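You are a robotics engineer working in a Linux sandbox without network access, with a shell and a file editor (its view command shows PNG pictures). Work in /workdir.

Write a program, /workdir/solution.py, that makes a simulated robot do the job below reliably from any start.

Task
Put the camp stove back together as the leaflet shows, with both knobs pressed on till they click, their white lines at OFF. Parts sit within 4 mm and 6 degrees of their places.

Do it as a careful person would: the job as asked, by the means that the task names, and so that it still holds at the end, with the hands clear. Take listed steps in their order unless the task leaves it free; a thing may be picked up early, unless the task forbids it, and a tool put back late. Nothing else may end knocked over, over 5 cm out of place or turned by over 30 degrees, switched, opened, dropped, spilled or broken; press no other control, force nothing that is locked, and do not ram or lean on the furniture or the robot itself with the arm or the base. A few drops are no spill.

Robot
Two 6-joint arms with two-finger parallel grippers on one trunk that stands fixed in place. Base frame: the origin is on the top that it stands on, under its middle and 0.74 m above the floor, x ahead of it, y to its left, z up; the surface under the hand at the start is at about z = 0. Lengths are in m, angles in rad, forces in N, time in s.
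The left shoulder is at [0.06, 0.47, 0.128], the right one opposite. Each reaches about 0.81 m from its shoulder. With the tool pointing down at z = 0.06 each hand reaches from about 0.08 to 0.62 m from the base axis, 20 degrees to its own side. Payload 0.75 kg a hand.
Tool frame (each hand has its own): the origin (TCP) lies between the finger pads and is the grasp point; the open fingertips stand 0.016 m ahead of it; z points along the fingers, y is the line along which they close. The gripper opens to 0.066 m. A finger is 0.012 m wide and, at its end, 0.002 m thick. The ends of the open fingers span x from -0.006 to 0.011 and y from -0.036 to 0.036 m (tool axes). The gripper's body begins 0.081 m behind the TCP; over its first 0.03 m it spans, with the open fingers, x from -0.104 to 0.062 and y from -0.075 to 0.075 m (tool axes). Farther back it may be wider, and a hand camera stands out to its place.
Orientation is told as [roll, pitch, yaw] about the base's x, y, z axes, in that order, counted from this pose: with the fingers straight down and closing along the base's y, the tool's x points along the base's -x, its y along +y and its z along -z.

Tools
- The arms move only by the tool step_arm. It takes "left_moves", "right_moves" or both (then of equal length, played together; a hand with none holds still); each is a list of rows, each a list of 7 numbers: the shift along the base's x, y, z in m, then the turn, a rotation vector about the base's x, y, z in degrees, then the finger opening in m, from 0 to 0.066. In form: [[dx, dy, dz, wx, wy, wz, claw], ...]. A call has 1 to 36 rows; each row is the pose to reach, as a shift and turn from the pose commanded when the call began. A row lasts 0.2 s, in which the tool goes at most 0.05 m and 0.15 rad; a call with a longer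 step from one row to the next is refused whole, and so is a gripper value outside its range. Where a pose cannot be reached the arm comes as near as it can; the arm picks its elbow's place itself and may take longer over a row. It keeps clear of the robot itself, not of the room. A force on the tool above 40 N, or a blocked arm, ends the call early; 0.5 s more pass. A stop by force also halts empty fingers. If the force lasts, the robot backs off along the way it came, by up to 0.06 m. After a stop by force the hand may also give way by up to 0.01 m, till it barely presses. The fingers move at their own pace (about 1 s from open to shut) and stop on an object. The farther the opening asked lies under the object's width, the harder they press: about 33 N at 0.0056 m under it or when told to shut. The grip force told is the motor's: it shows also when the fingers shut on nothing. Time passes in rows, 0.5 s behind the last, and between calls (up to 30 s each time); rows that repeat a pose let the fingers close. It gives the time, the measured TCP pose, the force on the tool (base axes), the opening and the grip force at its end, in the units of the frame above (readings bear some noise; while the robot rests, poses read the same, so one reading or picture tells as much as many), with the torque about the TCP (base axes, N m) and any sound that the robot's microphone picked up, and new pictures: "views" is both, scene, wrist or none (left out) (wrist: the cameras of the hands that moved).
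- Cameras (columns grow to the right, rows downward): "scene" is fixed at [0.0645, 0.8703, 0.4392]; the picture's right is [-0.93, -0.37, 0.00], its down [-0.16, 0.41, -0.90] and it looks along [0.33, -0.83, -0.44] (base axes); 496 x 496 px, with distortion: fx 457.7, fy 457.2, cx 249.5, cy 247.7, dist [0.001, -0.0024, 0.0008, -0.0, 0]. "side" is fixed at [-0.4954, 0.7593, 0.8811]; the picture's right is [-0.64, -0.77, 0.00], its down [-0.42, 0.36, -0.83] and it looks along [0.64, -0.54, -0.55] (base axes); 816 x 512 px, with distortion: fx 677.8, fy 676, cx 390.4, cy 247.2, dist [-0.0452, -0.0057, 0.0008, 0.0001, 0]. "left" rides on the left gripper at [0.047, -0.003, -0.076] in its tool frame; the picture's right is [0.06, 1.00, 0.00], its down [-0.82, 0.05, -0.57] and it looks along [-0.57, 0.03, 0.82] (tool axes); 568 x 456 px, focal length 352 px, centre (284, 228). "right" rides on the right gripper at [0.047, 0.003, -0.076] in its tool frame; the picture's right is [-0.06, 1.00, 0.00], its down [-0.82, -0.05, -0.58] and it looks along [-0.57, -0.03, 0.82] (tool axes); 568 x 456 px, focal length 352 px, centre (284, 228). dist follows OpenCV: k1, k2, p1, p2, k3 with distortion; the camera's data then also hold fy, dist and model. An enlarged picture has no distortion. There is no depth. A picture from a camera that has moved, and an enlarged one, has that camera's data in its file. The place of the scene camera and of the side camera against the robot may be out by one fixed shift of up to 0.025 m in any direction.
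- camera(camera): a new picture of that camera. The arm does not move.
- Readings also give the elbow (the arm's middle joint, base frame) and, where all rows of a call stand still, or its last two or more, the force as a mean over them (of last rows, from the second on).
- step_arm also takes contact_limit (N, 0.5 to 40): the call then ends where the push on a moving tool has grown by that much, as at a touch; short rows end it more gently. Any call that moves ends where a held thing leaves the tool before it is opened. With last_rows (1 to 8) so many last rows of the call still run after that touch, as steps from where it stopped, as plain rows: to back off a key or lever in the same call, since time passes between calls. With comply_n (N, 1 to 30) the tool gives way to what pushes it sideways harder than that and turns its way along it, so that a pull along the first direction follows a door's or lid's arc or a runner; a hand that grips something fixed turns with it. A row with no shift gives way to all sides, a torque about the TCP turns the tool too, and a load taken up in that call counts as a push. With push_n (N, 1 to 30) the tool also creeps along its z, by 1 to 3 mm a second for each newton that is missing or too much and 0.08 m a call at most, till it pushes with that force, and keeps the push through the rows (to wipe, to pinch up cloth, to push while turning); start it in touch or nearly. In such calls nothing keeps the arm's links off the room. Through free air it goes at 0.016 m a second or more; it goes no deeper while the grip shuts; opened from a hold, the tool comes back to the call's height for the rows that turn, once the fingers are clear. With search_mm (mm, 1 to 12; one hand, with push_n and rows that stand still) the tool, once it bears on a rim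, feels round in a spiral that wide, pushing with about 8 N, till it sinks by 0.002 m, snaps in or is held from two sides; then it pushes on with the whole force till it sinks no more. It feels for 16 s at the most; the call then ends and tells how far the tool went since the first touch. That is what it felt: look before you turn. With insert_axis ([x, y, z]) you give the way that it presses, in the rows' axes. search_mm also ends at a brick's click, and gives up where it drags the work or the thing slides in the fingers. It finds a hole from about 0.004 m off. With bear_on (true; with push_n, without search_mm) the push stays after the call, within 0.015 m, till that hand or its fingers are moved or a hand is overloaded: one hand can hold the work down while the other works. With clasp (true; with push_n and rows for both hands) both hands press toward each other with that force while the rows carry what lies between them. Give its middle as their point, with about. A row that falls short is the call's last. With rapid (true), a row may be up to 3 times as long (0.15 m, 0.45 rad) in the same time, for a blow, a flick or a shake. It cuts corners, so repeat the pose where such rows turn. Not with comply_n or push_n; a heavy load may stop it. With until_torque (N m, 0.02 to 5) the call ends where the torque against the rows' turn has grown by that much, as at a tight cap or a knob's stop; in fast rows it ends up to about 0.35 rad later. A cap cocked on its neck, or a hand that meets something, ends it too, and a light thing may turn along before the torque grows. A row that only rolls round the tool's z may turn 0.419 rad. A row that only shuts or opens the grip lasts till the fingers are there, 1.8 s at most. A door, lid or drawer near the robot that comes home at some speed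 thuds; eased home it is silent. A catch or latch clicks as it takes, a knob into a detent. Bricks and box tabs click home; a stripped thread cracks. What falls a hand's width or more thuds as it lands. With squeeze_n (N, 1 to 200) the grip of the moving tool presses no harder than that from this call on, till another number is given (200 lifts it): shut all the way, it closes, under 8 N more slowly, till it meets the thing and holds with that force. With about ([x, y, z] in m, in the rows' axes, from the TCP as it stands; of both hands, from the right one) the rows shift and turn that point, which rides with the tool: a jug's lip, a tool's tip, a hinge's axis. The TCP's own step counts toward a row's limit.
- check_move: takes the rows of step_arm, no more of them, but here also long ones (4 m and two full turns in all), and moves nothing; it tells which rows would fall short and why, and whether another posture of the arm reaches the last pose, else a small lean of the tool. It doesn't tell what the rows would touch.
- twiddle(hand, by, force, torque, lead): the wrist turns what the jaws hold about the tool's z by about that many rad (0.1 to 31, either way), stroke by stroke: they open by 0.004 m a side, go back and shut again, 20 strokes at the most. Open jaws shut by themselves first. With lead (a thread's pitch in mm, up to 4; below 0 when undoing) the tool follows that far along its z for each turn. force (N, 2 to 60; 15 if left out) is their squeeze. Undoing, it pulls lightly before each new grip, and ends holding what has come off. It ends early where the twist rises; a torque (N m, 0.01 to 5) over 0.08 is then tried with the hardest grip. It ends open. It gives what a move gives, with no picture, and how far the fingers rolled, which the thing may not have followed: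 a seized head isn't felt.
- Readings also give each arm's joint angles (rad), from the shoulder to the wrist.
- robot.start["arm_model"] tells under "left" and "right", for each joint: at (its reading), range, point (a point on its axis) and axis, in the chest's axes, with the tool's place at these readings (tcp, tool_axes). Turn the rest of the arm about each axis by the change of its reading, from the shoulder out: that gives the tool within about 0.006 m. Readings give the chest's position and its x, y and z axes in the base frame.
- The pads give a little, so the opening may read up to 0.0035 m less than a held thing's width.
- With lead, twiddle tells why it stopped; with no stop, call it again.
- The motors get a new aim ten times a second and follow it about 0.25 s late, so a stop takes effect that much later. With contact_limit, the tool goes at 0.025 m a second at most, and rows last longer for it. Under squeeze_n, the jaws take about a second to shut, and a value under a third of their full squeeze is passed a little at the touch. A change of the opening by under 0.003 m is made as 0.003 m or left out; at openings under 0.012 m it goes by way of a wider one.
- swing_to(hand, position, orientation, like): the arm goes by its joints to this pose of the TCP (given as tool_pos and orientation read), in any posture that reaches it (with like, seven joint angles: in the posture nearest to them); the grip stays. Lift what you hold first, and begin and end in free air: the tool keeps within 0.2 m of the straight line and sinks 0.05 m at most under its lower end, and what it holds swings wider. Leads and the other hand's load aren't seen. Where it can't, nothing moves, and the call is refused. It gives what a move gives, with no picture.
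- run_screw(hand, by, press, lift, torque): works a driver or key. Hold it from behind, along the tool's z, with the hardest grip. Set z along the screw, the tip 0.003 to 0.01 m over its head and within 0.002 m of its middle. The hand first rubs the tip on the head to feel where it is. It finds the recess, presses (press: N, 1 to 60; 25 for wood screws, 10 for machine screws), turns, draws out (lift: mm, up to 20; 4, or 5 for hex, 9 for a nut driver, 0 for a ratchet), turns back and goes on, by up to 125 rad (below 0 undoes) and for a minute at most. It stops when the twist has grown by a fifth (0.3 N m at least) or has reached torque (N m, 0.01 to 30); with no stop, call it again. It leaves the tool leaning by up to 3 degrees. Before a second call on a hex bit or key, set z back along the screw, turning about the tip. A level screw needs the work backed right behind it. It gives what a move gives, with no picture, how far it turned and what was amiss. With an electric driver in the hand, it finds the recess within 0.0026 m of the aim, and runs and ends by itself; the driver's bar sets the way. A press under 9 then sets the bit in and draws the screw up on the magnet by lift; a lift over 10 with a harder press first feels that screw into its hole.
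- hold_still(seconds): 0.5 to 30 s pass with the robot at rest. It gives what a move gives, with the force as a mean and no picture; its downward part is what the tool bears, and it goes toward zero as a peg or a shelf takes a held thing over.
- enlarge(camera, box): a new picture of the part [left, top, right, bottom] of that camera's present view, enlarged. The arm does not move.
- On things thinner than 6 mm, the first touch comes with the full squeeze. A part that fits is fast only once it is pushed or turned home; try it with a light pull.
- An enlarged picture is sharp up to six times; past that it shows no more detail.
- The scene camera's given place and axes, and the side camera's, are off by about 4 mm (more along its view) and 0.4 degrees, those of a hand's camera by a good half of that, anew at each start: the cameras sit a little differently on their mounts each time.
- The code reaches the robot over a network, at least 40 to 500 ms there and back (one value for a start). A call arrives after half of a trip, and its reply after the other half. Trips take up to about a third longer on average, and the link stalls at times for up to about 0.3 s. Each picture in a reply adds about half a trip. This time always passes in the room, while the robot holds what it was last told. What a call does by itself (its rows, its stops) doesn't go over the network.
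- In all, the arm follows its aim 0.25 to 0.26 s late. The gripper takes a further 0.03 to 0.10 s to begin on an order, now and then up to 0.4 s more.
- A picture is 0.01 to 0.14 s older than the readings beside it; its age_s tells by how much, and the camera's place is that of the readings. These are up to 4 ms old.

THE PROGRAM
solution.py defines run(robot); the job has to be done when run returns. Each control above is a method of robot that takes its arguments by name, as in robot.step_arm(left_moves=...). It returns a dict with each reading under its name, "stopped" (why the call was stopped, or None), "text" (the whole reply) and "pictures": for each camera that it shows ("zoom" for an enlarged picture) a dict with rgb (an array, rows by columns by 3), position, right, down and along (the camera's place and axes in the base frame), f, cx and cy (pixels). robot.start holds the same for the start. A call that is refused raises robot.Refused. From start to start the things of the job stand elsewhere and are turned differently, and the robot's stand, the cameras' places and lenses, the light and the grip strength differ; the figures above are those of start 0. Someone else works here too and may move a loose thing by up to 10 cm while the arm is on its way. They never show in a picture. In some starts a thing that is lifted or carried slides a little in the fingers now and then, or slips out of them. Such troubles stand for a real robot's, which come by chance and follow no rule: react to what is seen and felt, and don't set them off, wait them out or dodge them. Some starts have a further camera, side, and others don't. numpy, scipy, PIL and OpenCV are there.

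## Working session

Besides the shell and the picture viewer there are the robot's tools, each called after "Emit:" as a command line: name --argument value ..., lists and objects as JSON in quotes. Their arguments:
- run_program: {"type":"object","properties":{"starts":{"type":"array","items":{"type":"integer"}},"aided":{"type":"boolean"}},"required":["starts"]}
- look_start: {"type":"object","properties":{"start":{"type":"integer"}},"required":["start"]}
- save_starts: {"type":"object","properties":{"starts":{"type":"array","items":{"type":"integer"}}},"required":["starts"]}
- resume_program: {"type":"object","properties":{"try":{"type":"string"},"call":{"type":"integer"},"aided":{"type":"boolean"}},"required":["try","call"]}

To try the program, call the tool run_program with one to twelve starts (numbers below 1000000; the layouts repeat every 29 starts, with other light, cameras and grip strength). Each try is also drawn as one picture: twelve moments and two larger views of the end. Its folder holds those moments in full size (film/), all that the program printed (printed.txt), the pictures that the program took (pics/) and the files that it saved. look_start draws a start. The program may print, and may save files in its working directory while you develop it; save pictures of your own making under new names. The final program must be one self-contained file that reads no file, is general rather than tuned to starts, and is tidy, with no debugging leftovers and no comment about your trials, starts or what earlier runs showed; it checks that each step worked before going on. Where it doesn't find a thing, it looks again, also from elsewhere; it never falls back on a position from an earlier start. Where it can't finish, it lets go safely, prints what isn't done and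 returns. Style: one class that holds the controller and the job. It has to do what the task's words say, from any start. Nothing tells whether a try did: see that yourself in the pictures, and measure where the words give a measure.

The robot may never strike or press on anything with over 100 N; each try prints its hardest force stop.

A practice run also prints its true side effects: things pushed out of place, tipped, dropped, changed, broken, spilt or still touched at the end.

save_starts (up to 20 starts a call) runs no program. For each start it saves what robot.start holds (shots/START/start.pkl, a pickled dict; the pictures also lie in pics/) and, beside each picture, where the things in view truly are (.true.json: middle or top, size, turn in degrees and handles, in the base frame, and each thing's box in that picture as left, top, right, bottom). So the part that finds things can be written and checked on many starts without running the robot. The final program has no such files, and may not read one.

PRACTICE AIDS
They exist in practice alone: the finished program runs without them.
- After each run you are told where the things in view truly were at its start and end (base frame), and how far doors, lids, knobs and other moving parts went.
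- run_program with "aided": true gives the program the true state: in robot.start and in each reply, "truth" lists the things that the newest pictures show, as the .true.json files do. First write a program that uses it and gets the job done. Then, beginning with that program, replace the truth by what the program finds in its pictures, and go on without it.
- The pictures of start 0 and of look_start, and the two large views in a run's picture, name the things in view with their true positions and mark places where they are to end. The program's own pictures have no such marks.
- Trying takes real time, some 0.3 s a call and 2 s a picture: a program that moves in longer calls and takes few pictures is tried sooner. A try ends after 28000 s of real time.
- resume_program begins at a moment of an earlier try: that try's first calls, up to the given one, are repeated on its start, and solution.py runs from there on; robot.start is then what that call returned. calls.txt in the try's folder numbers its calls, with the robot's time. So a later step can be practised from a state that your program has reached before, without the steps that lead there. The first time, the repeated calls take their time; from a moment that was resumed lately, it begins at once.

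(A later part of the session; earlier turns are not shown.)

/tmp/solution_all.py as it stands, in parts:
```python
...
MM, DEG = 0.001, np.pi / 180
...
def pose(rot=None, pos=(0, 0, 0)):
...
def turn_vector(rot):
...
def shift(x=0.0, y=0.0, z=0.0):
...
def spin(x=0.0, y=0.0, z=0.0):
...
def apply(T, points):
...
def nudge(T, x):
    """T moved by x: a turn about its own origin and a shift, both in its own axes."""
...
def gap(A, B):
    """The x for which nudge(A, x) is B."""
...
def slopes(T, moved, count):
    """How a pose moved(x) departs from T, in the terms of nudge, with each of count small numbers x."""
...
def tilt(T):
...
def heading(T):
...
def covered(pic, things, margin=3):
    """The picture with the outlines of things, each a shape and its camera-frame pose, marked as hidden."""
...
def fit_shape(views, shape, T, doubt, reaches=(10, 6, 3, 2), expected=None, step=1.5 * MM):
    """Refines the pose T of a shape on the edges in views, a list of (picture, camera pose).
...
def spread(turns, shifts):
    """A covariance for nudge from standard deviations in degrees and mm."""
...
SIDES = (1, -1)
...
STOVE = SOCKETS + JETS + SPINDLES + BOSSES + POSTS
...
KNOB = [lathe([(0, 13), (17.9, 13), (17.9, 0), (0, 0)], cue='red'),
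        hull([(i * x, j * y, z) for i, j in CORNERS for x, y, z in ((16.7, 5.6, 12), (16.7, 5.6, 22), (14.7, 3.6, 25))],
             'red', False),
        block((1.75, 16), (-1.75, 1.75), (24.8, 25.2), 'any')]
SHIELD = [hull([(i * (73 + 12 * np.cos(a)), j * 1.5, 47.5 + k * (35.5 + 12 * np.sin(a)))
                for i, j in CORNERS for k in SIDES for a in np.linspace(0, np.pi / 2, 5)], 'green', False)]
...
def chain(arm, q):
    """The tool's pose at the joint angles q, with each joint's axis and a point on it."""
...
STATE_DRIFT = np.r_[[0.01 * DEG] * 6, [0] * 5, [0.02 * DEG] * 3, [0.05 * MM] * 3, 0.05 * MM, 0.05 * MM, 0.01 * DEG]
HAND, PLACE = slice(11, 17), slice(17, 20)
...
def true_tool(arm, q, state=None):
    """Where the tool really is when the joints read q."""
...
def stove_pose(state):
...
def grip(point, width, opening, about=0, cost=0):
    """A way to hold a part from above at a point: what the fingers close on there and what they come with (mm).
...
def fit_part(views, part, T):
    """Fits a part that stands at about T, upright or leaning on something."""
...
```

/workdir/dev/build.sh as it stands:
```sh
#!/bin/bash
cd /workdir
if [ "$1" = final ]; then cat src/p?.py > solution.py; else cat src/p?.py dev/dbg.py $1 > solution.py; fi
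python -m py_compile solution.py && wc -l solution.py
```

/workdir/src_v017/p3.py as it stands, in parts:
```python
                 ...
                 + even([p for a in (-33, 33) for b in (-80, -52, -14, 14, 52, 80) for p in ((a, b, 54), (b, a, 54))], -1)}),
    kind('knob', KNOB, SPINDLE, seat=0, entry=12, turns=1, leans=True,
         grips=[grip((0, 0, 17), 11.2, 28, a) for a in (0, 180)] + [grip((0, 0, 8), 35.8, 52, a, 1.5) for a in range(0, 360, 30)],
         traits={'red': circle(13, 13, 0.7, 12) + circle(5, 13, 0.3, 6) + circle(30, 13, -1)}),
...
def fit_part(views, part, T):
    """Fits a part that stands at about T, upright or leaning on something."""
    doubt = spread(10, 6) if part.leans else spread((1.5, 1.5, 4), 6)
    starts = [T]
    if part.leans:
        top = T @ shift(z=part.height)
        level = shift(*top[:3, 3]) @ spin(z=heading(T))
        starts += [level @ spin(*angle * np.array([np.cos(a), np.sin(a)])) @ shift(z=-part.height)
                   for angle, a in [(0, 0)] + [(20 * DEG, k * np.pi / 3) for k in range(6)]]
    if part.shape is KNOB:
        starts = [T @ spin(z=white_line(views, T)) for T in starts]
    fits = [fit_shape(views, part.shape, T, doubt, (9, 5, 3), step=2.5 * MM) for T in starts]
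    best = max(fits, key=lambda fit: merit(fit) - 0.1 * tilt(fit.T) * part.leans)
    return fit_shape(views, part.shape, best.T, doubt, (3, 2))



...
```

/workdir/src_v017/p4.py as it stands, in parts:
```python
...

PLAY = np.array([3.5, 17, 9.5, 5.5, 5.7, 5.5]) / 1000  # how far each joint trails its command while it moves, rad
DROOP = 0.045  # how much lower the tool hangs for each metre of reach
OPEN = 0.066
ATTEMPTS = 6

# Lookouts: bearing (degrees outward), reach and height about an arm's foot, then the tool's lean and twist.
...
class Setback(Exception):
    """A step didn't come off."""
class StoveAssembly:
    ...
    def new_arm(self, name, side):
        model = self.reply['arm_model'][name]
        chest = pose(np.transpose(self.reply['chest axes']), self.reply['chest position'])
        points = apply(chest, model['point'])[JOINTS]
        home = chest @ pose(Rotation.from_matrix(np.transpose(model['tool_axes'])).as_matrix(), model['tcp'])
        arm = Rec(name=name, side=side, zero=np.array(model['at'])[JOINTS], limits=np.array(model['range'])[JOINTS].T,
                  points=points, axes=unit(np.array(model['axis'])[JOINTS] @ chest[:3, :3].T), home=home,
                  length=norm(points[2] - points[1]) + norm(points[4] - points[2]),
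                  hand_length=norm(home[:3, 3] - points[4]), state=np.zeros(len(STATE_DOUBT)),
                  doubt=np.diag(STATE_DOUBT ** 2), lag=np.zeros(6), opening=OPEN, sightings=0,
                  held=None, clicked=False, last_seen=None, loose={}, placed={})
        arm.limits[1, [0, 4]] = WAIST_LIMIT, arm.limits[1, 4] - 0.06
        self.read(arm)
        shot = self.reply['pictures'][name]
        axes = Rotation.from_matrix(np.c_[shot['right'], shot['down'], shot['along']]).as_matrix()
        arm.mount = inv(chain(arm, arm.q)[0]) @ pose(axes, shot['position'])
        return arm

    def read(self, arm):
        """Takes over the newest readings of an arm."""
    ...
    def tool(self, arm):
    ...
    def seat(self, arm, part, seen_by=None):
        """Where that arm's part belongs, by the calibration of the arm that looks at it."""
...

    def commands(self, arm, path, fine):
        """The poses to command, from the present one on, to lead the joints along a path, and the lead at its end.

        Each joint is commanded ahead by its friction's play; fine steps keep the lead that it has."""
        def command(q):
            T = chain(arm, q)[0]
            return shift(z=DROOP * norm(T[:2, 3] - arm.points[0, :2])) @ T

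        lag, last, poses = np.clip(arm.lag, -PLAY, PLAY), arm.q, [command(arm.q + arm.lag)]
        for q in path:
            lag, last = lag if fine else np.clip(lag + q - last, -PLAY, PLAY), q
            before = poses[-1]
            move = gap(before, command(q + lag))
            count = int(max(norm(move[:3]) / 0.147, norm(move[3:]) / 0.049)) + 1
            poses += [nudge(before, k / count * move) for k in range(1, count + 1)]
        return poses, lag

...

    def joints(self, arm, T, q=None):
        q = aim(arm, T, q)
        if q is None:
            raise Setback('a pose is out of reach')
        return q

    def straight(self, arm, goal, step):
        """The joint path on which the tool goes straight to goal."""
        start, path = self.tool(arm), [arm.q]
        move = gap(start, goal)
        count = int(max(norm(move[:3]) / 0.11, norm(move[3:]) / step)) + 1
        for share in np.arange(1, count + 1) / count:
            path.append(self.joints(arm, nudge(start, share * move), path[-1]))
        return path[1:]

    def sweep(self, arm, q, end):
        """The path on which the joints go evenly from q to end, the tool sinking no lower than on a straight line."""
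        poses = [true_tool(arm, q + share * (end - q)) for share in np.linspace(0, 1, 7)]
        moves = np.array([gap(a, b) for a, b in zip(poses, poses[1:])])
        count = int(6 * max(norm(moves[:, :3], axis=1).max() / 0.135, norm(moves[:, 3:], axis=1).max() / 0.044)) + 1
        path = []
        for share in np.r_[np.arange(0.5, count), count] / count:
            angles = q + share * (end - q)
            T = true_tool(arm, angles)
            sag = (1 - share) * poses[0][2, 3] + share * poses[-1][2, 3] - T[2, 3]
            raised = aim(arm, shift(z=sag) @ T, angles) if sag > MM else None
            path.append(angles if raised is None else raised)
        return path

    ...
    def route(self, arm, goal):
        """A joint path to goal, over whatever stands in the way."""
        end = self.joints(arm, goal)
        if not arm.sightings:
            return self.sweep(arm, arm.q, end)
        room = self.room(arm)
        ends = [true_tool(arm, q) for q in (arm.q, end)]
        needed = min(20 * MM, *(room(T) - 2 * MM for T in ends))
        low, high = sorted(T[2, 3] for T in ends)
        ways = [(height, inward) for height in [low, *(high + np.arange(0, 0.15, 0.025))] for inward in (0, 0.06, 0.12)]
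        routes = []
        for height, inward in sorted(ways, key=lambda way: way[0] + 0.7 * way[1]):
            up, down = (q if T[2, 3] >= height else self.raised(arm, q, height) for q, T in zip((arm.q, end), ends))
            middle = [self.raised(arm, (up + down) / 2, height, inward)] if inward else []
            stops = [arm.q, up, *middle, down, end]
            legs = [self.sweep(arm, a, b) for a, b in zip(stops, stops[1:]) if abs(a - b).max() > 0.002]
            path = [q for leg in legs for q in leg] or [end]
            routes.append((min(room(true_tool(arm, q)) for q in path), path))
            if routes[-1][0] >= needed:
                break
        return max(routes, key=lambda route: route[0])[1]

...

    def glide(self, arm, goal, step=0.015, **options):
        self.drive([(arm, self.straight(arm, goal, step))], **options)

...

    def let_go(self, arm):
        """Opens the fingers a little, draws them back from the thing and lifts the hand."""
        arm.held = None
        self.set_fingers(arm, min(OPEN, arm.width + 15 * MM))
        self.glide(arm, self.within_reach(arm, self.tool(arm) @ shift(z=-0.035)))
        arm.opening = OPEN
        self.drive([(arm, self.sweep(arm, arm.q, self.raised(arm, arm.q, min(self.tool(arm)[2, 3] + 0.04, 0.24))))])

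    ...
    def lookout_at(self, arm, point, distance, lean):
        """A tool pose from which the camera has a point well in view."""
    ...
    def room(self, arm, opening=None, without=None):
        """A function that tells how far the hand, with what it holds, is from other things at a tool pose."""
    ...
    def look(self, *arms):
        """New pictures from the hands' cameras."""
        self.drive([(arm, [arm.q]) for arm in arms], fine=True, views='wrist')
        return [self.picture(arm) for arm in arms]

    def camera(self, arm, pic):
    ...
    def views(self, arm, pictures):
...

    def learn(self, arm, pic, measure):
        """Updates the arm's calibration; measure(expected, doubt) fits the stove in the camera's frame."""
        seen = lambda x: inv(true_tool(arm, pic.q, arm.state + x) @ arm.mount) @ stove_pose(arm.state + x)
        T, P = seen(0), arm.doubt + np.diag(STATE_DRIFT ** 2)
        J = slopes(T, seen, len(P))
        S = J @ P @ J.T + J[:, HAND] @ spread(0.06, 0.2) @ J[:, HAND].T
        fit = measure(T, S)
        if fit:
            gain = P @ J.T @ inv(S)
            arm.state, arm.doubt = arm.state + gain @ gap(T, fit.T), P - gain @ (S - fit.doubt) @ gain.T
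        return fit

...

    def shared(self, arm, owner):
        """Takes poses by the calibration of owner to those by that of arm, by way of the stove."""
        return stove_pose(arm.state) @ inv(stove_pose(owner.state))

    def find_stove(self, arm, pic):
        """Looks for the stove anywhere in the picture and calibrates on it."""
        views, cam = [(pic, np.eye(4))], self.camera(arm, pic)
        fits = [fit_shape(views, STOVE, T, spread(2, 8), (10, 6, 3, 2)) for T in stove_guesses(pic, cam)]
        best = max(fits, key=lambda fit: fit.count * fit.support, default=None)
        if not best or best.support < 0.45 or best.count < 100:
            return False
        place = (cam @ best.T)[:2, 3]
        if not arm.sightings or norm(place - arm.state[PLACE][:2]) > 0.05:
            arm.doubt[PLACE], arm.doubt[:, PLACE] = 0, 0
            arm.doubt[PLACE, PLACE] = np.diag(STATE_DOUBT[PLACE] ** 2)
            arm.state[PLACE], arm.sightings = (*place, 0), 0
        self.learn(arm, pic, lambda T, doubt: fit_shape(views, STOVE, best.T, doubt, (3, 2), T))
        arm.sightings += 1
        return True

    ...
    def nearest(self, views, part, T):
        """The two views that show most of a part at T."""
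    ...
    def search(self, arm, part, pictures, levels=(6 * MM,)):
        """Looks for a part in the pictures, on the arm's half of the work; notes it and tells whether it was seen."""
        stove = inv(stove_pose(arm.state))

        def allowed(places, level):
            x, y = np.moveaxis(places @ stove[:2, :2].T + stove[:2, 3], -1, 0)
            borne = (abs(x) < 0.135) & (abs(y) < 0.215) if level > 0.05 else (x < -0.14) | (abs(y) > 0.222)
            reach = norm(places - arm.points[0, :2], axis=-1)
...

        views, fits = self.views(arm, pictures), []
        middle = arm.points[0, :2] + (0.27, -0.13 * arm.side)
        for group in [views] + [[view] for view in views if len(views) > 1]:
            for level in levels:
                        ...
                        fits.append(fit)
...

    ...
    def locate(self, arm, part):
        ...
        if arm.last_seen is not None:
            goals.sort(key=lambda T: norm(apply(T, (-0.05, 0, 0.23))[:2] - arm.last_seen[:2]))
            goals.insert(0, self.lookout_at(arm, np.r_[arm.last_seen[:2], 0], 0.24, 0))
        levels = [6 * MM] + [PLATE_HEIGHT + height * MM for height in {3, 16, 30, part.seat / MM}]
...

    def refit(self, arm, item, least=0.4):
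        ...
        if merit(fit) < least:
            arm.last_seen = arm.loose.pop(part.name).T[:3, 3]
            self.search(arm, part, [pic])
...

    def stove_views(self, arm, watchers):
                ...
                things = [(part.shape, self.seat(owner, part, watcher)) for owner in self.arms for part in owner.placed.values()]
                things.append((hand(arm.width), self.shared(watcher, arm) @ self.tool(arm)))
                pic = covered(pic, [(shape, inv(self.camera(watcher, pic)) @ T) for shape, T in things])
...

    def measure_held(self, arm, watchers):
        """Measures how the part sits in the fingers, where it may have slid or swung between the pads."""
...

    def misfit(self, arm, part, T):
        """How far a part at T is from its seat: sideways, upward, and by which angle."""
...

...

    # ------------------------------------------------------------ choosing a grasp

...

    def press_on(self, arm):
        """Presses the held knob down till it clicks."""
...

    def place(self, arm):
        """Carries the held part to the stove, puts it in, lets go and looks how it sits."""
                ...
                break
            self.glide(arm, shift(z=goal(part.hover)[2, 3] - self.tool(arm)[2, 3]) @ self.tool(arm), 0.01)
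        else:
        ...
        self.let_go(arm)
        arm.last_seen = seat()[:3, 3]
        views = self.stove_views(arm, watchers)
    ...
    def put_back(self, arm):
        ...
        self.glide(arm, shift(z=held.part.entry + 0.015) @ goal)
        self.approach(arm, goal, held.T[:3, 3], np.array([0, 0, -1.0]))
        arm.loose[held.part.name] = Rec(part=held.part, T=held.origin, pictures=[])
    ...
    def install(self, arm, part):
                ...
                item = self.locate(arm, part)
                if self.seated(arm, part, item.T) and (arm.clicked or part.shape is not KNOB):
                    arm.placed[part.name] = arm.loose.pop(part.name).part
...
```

```bash
cd /workdir && cat > dev/sub.py <<'E'
p1,p2,p3,p4=['/workdir/src/p%d.py'%k for k in (1,2,3,4)]
def sub(f,a,b):
    s=open(f).read(); assert s.count(a)==1,(f,a,s.count(a)); open(f,'w').write(s.replace(a,b))
def between(f,a,b,new):
    s=open(f).read(); assert s.count(a)==1,(f,a,s.count(a)); i=s.index(a); j=s.index(b,i+1); open(f,'w').write(s[:i]+new+s[j:])
E
python - <<'E'
exec(open('/workdir/dev/sub.py').read())
sub(p4,"[3.5, 17, 9.5, 5.5, 5.7, 5.5]","[3.5, 20, 9.5, 5.5, 5.7, 5.5]")
sub(p4,"OPEN = 0.066\n","OPEN = 0.066\nDOWNWARD = np.array([0, 0, -1.0])\n")
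between(p4,"    def commands(","    def joints(",'''    def commands(self, arm, path):
        """The poses to command, from the present one on, to lead the joints along a path, and the lead at its end.

        Each joint is commanded ahead by the play that its friction gives it."""
        def command(q):
            T = chain(arm, q)[0]
            return shift(z=DROOP * norm(T[:2, 3] - arm.points[0, :2])) @ T

        lead, last, poses = arm.lead, arm.q, [command(arm.q + arm.lead)]
        for q in path:
            lead, last, before = np.clip(lead + q - last, -PLAY, PLAY), q, poses[-1]
            move = gap(before, command(q + lead))
            count = int(max(norm(move[:3]) / 0.147, norm(move[3:]) / 0.049)) + 1
            poses += [nudge(before, k / count * move) for k in range(1, count + 1)]
        return poses, lead

    def drive(self, paths, views='none', **options):
        """Leads arms along paths of joint readings, given as (arm, path)."""
        plans = [self.commands(arm, path) for arm, path in paths]
        count = max(len(poses) for poses, _ in plans)
        for first in range(0, count - 1, 36):
            moves = {}
            for (arm, _), (poses, _) in zip(paths, plans):
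                start, *rest = (poses + poses[-1:] * count)[first:min(first + 37, count)]
                moves[f'{arm.name}_moves'] = [[*(T - start)[:3, 3].tolist(), *(turn_vector((T @ inv(start))[:3, :3]) / DEG).tolist(),
                                               float(arm.opening)] for T in rest]
            try:
                self.reply = self.robot.step_arm(**moves, views=views, **options)
            except self.robot.Refused as refusal:
                raise Setback(f'a move was refused: {refusal}')
            trouble = self.reply['stopped'] or next((key for key in self.reply if 'out of reach' in key), None)
            for (arm, path), (_, lead) in zip(paths, plans):
                self.read(arm)
                left_over = np.clip(path[-1] + lead - arm.q, -PLAY, PLAY)
                arm.lead = np.zeros(6) if trouble else np.where(abs(lead) >= PLAY, lead, left_over)
                if arm.held and (arm.width < 1 * MM or 'left the tool' in (trouble or '')):
                    arm.last_seen, arm.held = self.tool(arm) @ arm.held.T, None
                    raise Setback('it slipped out of the fingers')
            if trouble and 'search_mm' not in options:
                raise Setback(trouble)

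''')
sub(p4,"lag=np.zeros(6)","lead=np.zeros(6)")
between(p4,"    def straight(","    def sweep(",'''    def straight(self, arm, goal):
        """The joint path on which the tool goes straight to goal."""
        start, path = self.tool(arm), [arm.q]
        move = gap(start, goal)
        count = int(max(norm(move[:3]) / 0.11, norm(move[3:]) / 0.015)) + 1
        for share in np.arange(1, count + 1) / count:
            path.append(self.joints(arm, nudge(start, share * move), path[-1]))
        return path[1:]

''')
sub(p4,'''        needed = min(20 * MM, *(room(T) - 2 * MM for T in ends))
''','''        at_ends = [room(T) - 2 * MM for T in ends]

        def spare(T):
            """The room left at T beyond what is needed, which is less only close to a tight end."""
            return room(T) - min(22 * MM, *(gap + 0.3 * norm((T - E)[:3, 3]) for gap, E in zip(at_ends, ends)))

''')
sub(p4,'''            routes.append((min(room(true_tool(arm, q)) for q in path), path))
            if routes[-1][0] >= needed:
''','''            routes.append((min(spare(true_tool(arm, q)) for q in path), path))
            if routes[-1][0] >= 0:
''')
sub(p4,"*(gap + 0.3 * norm((T - E)[:3, 3]) for gap, E in zip(at_ends, ends))","*(least + 0.3 * norm((T - E)[:3, 3]) for least, E in zip(at_ends, ends))")
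between(p4,"    def glide(","    def let_go(",'''    def glide(self, arm, goal):
        self.drive([(arm, self.straight(arm, goal))])

    def step(self, arm, point, move, rot):
        """Shifts a point that rides with the tool by a small move, and turns the tool toward the orientation rot.

        Joints that would first have to take up their play are spared where a slight lean does as well."""
        riding = lambda x: true_tool(arm, arm.q + x) @ shift(*point)
        now, before = riding(0), arm.q
        error, J = gap(now, pose(rot, now[:3, 3] + move)), slopes(now, riding, 6)
        weights = np.repeat([0.015 * (1 + (norm(error[:3]) / DEG) ** 4), 1], 3) ** 2
        change = np.linalg.solve(J, error)
        for _ in range(2):
            slack = 1.5 * (PLAY - np.sign(change) * arm.lead)
            change = np.linalg.solve(J.T * weights @ J + np.diag(slack ** 2), J.T * weights @ error)
        self.drive([(arm, [before + change])])
        arm.lead = np.where(abs(arm.q - before) > 0.004, np.sign(arm.q - before) * PLAY, arm.lead)

    def approach(self, arm, goal, point, way):
        """Brings the tool to goal along a direction, in ever shorter steps that each take out the sideways error of a
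        point that rides with it. Returns how far that point is left short, and how far aside."""
        def errors():
            error = apply(goal, point) - apply(self.tool(arm), point)
            return error @ way, error - (error @ way) * way

        ahead, aside = errors()
        allowance = max(ahead, 0) + 20 * MM
        for _ in range(16):
            if ahead < 1 * MM and (norm(aside) < 1 * MM or ahead < -2 * MM) or allowance < 0:
                break
            stride = ahead / np.ceil(ahead / np.clip(0.5 * ahead, 4.5 * MM, 25 * MM)) if ahead > 1 * MM else 0
            self.step(arm, point, aside + stride * way, goal[:3, :3])
            (ahead, aside), allowance = errors(), allowance - max(stride, norm(aside))
        return ahead, norm(aside)

    def set_fingers(self, arm, opening):
        arm.opening = opening
        self.drive([(arm, [arm.q])])

''')
sub(p4,"for arm in arms], fine=True, views='wrist')","for arm in arms], views='wrist')")
between(p4,"    def learn(","    def shared(",'''    def expect(self, arm, pic):
        """The stove's pose in a picture by the arm's calibration, its covariance, and its slopes by the state."""
        seen = lambda x: inv(true_tool(arm, pic.q, arm.state + x) @ arm.mount) @ stove_pose(arm.state + x)
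        J = slopes(seen(0), seen, len(arm.state))
        return seen(0), J @ arm.doubt @ J.T + J[:, HAND] @ spread(0.06, 0.2) @ J[:, HAND].T, J

    def learn(self, arm, pic, T):
        """Updates the arm's calibration on a picture that shows the stove at about T in the camera's frame."""
        arm.doubt = arm.doubt + np.diag(STATE_DRIFT ** 2)
        expected, doubt, J = self.expect(arm, pic)
        fit = fit_shape([(pic, np.eye(4))], STOVE, T, doubt, (3, 2), expected)
        gain = arm.doubt @ J.T @ inv(doubt)
        arm.state, arm.doubt = arm.state + gain @ gap(expected, fit.T), arm.doubt - gain @ (doubt - fit.doubt) @ gain.T

    def sight_stove(self, arm, pic):
        """Refines the calibration on what the picture shows of the stove, which may have been pushed a little.
        Tells whether it was seen."""
        things = [(part.shape, self.seat(owner, part, arm)) for owner in self.arms for part in owner.placed.values()]
        things += [(owner.held.part.shape, self.shared(arm, owner) @ self.tool(owner) @ owner.held.T)
                   for owner in self.arms if owner.held]
        pic = covered(pic, [(shape, inv(self.camera(arm, pic)) @ T) for shape, T in things])
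        views, (expected, doubt, _) = [(pic, np.eye(4))], self.expect(arm, pic)
        fit = fit_shape(views, STOVE, expected, doubt, (10, 6, 3, 2))
        if fit.count < 0.65 * fit.total:
            pushed = fit_shape(views, STOVE, expected, doubt + spread((0, 0, 1.5), (8, 8, 0)), (24, 12, 6, 3, 2))
            if pushed.count > max(1.25 * fit.count, 0.5 * pushed.total, 50):
                fit = pushed
                for one in self.arms:
                    one.doubt[PLACE, PLACE] += np.diag([8 * MM, 8 * MM, 1.5 * DEG]) ** 2
        if fit.count < 0.5 * fit.total + 5:
            return False
        self.learn(arm, pic, fit.T)
        return True

''')
sub(p4,"        self.learn(arm, pic, lambda T, doubt: fit_shape(views, STOVE, best.T, doubt, (3, 2), T))\n","        self.learn(arm, pic, best.T)\n")
# last_seen as a pose, tried first by search
sub(p4,'''norm(apply(T, (-0.05, 0, 0.23))[:2] - arm.last_seen[:2]))
            goals.insert(0, self.lookout_at(arm, np.r_[arm.last_seen[:2], 0], 0.24, 0))''','''norm(apply(T, (-0.05, 0, 0.23))[:2] - arm.last_seen[:2, 3]))
            goals.insert(0, self.lookout_at(arm, np.r_[arm.last_seen[:2, 3], 0], 0.24, 0))''')
s=open(p4).read().replace("arm.last_seen = arm.loose.pop(part.name).T[:3, 3]","arm.last_seen = arm.loose.pop(part.name).T").replace("arm.last_seen = seat()[:3, 3]","arm.last_seen = seat()"); open(p4,'w').write(s)
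sub(p4,'''        views, fits = self.views(arm, pictures), []
''','''        views = self.views(arm, pictures)
        fits = [fit_part(self.nearest(views, part, T), part, T) for T in (arm.last_seen, self.seat(arm, part))
                if T is not None and len(levels) > 1]
''')
sub(p3,'''    doubt = spread(10, 6) if part.leans else spread((1.5, 1.5, 4), 6)
    starts = [T]
''','''    doubt = spread(10, 6) if part.leans else spread((4, 1.5, 4) if part.shape is SHIELD else (1.5, 1.5, 4), 6)
    starts = [T]
    if part.shape is SHIELD:
        starts += [T @ shift(z=z) @ spin(x=s * 4 * DEG) @ shift(z=-z) for s in SIDES for z in (0, part.height)]
''')
between(p4,"    def press_on(","    def place(",'''    def sink(self, arm, goal):
        """Lowers the held part straight down to the height that it has with the tool at goal, letting it be guided."""
        depth = (self.tool(arm) - goal)[2, 3]
        count = int(np.ceil(depth / (7 * MM)))
        for _ in range(count):
            self.step(arm, arm.held.T[:3, 3], depth / count * DOWNWARD, self.tool(arm)[:3, :3])

    def press_on(self, arm):
        """Lets the held knob feel for its spindle, and presses it down till it clicks."""
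        for force in (20, 30):
            self.drive([(arm, [arm.q] * 8)], push_n=force, search_mm=5, insert_axis=DOWNWARD.tolist())
            arm.clicked = any(sound in str(self.reply.get('heard')) for sound in ('snap', 'click'))
            if arm.clicked or not 0 < self.misfit(arm)[1] < 7 * MM:
                break
        return arm.clicked

    def insert(self, arm, watchers, goal):
        """Lowers the hovering part into its seat; goal(height) is the tool's pose with the part that high above it."""
        held, part = arm.held, arm.held.part
        lower = lambda height: self.approach(arm, goal(height), held.T[:3, 3], DOWNWARD)
        measured = self.measure_held(arm, watchers)
        lower(part.entry + 10 * MM)
        if not (self.measure_held(arm, watchers) or measured) or lower(part.entry + 3 * MM)[1] > 1.8 * MM:
            return False
        if part.shape is KNOB:
            return self.press_on(arm)
        if part.shape is SHIELD:
            self.sink(arm, goal(part.entry - 9 * MM))
            self.measure_held(arm, watchers)
            _, up, angle = self.misfit(arm)
            if up > part.entry - 4 * MM or angle > 4 * DEG:
                return False
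            lower(5 * MM)
        for depth in (1 * MM, 3 * MM):
            if self.misfit(arm)[1] > 1 * MM:
                self.sink(arm, goal(-depth))
        self.measure_held(arm, watchers)
        return self.seated(arm)

''')
between(p4,"    def misfit(","    # ------------------------------------------------------------ choosing",'''    def misfit(self, arm, item=None):
        """How far a loose part, or else the held one, is from its seat: sideways, upward, and by which angle."""
        part, T = (item.part, item.T) if item else (arm.held.part, self.tool(arm) @ arm.held.T)
        D = inv(self.seat(arm, part)) @ T
        askew = 0 if len(part.turns) > 4 else min(abs(np.angle(np.exp(1j * (heading(D) - part.turns)))))
        return norm(apply(D, (0, 0, part.height / 2))[:2]), D[2, 3], max(tilt(D), askew)

    def seated(self, arm, item=None):
        aside, up, angle = self.misfit(arm, item)
        return aside < 3.2 * MM and -4 * MM < up < 2.5 * MM and angle < 4.5 * DEG

''')
sub(p4,"self.seated(arm, part, item.T) and","self.seated(arm, item) and")
sub(p4,"@ self.tool(arm), 0.01)","@ self.tool(arm))")
sub(p4,"held.T[:3, 3], np.array([0, 0, -1.0]))","held.T[:3, 3], DOWNWARD)")
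sub(p3,"grips=[grip((0, 0, 17), 11.2, 28, a)","hover=60,\n         grips=[grip((0, 0, 17), 11.2, 28, a)")
sub(p3,"turns=1, leans=True,\n         hover=60,","turns=1, leans=True, hover=60,")
E
grep -n "fine\|\.lag" src/p4.py; dev/build.sh; python dev/t/plan.py 7 6 | cut -c1-200
```

```text
328:        """Refines the calibration on what the picture shows of the stove, which may have been pushed a little.
1424 solution.py
7 l ++++ -1,0,-1 t1/0 | -0,-1,4 t3/0 | -0,-0,-2 t0/0 | -1,0,-1 t4/0 | -0,-0,-1 t0/0 | -1,0,0 t1/0 | None 2.1
         w4 -0 -30 -45 | w48 -0 -60 -60 | w54 -0 -16 -60 | w57 -0 -61 -45 | w6 -10 2 -90 | w11 -0 -17 180 0.3
7 r ++++ -2,-1,-0 t1/0 | -3,1,-1 t1/0 | -2,-3,-3 t12/3 | -1,-2,-5 t9/0 | -1,-1,-4 t0/0 | -2,-0,-3 t2/0 | -4,0,0 t0/0 1.1
         w4 -0 30 60 | w48 10 56 45 | w54 -0 -46 45 | w57 -0 -76 45 | w6 -0 2 90 | w11 -10 43 180 | w3 -0 -88 0 0.5
6 l ++++ -1,0,-1 t0/0 | -1,-0,-1 t2/0 | -1,1,-2 t0/0 | -1,-1,-2 t2/0 | -0,-1,-2 t0/0 | -2,-1,1 t1/0 | -0,-2,-3 t1/0 1.2
         w4 -0 -17 -45 | w48 20 -40 15 | w54 -0 1 -45 | w57 -0 -66 -45 | w6 -0 2 -90 | w11 -0 2 0 | w3 -20 -87 0 0.6
6 r ++++ -1,-0,-3 t0/0 | -1,-0,-3 t2/0 | -1,-0,-2 t2/0 | -1,-0,-5 t17/21 | -1,0,-2 t0/0 | -0,0,-2 t0/0 | 1,1,-4 t0/0 1.3
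         w4 -0 46 60 | w48 -0 38 45 | w54 -0 3 45 | w57 10 62 -15 | w6 -10 -0 90 | w11 -0 60 180 | w3 -10 89 0 0.6
```

```bash
cd /workdir && ls && wc -l src/*.py solution.py && cat dev/build.sh && ls runs | tail -20
```

```text
__pycache__
dev
pics
runs
shots
solution.py
src
src_v009
src_v016
src_v017
start0
   281 src/p1.py
   189 src/p2.py
   171 src/p3.py
   719 src/p4.py
  1424 solution.py
  2784 total
#!/bin/bash
cd /workdir
if [ "$1" = final ]; then cat src/p?.py > solution.py; else cat src/p?.py dev/dbg.py $1 > solution.py; fi
python -m py_compile solution.py && wc -l solution.py
011_start1
012_start0
013_start20
014_start20
015_start20
016_start0
016_start2
016_start4
016_start7
017_start0
017_start11
017_start12
017_start2
017_start20
017_start28
017_start6
017_start7
018_start2
019_start0
019_start20
```

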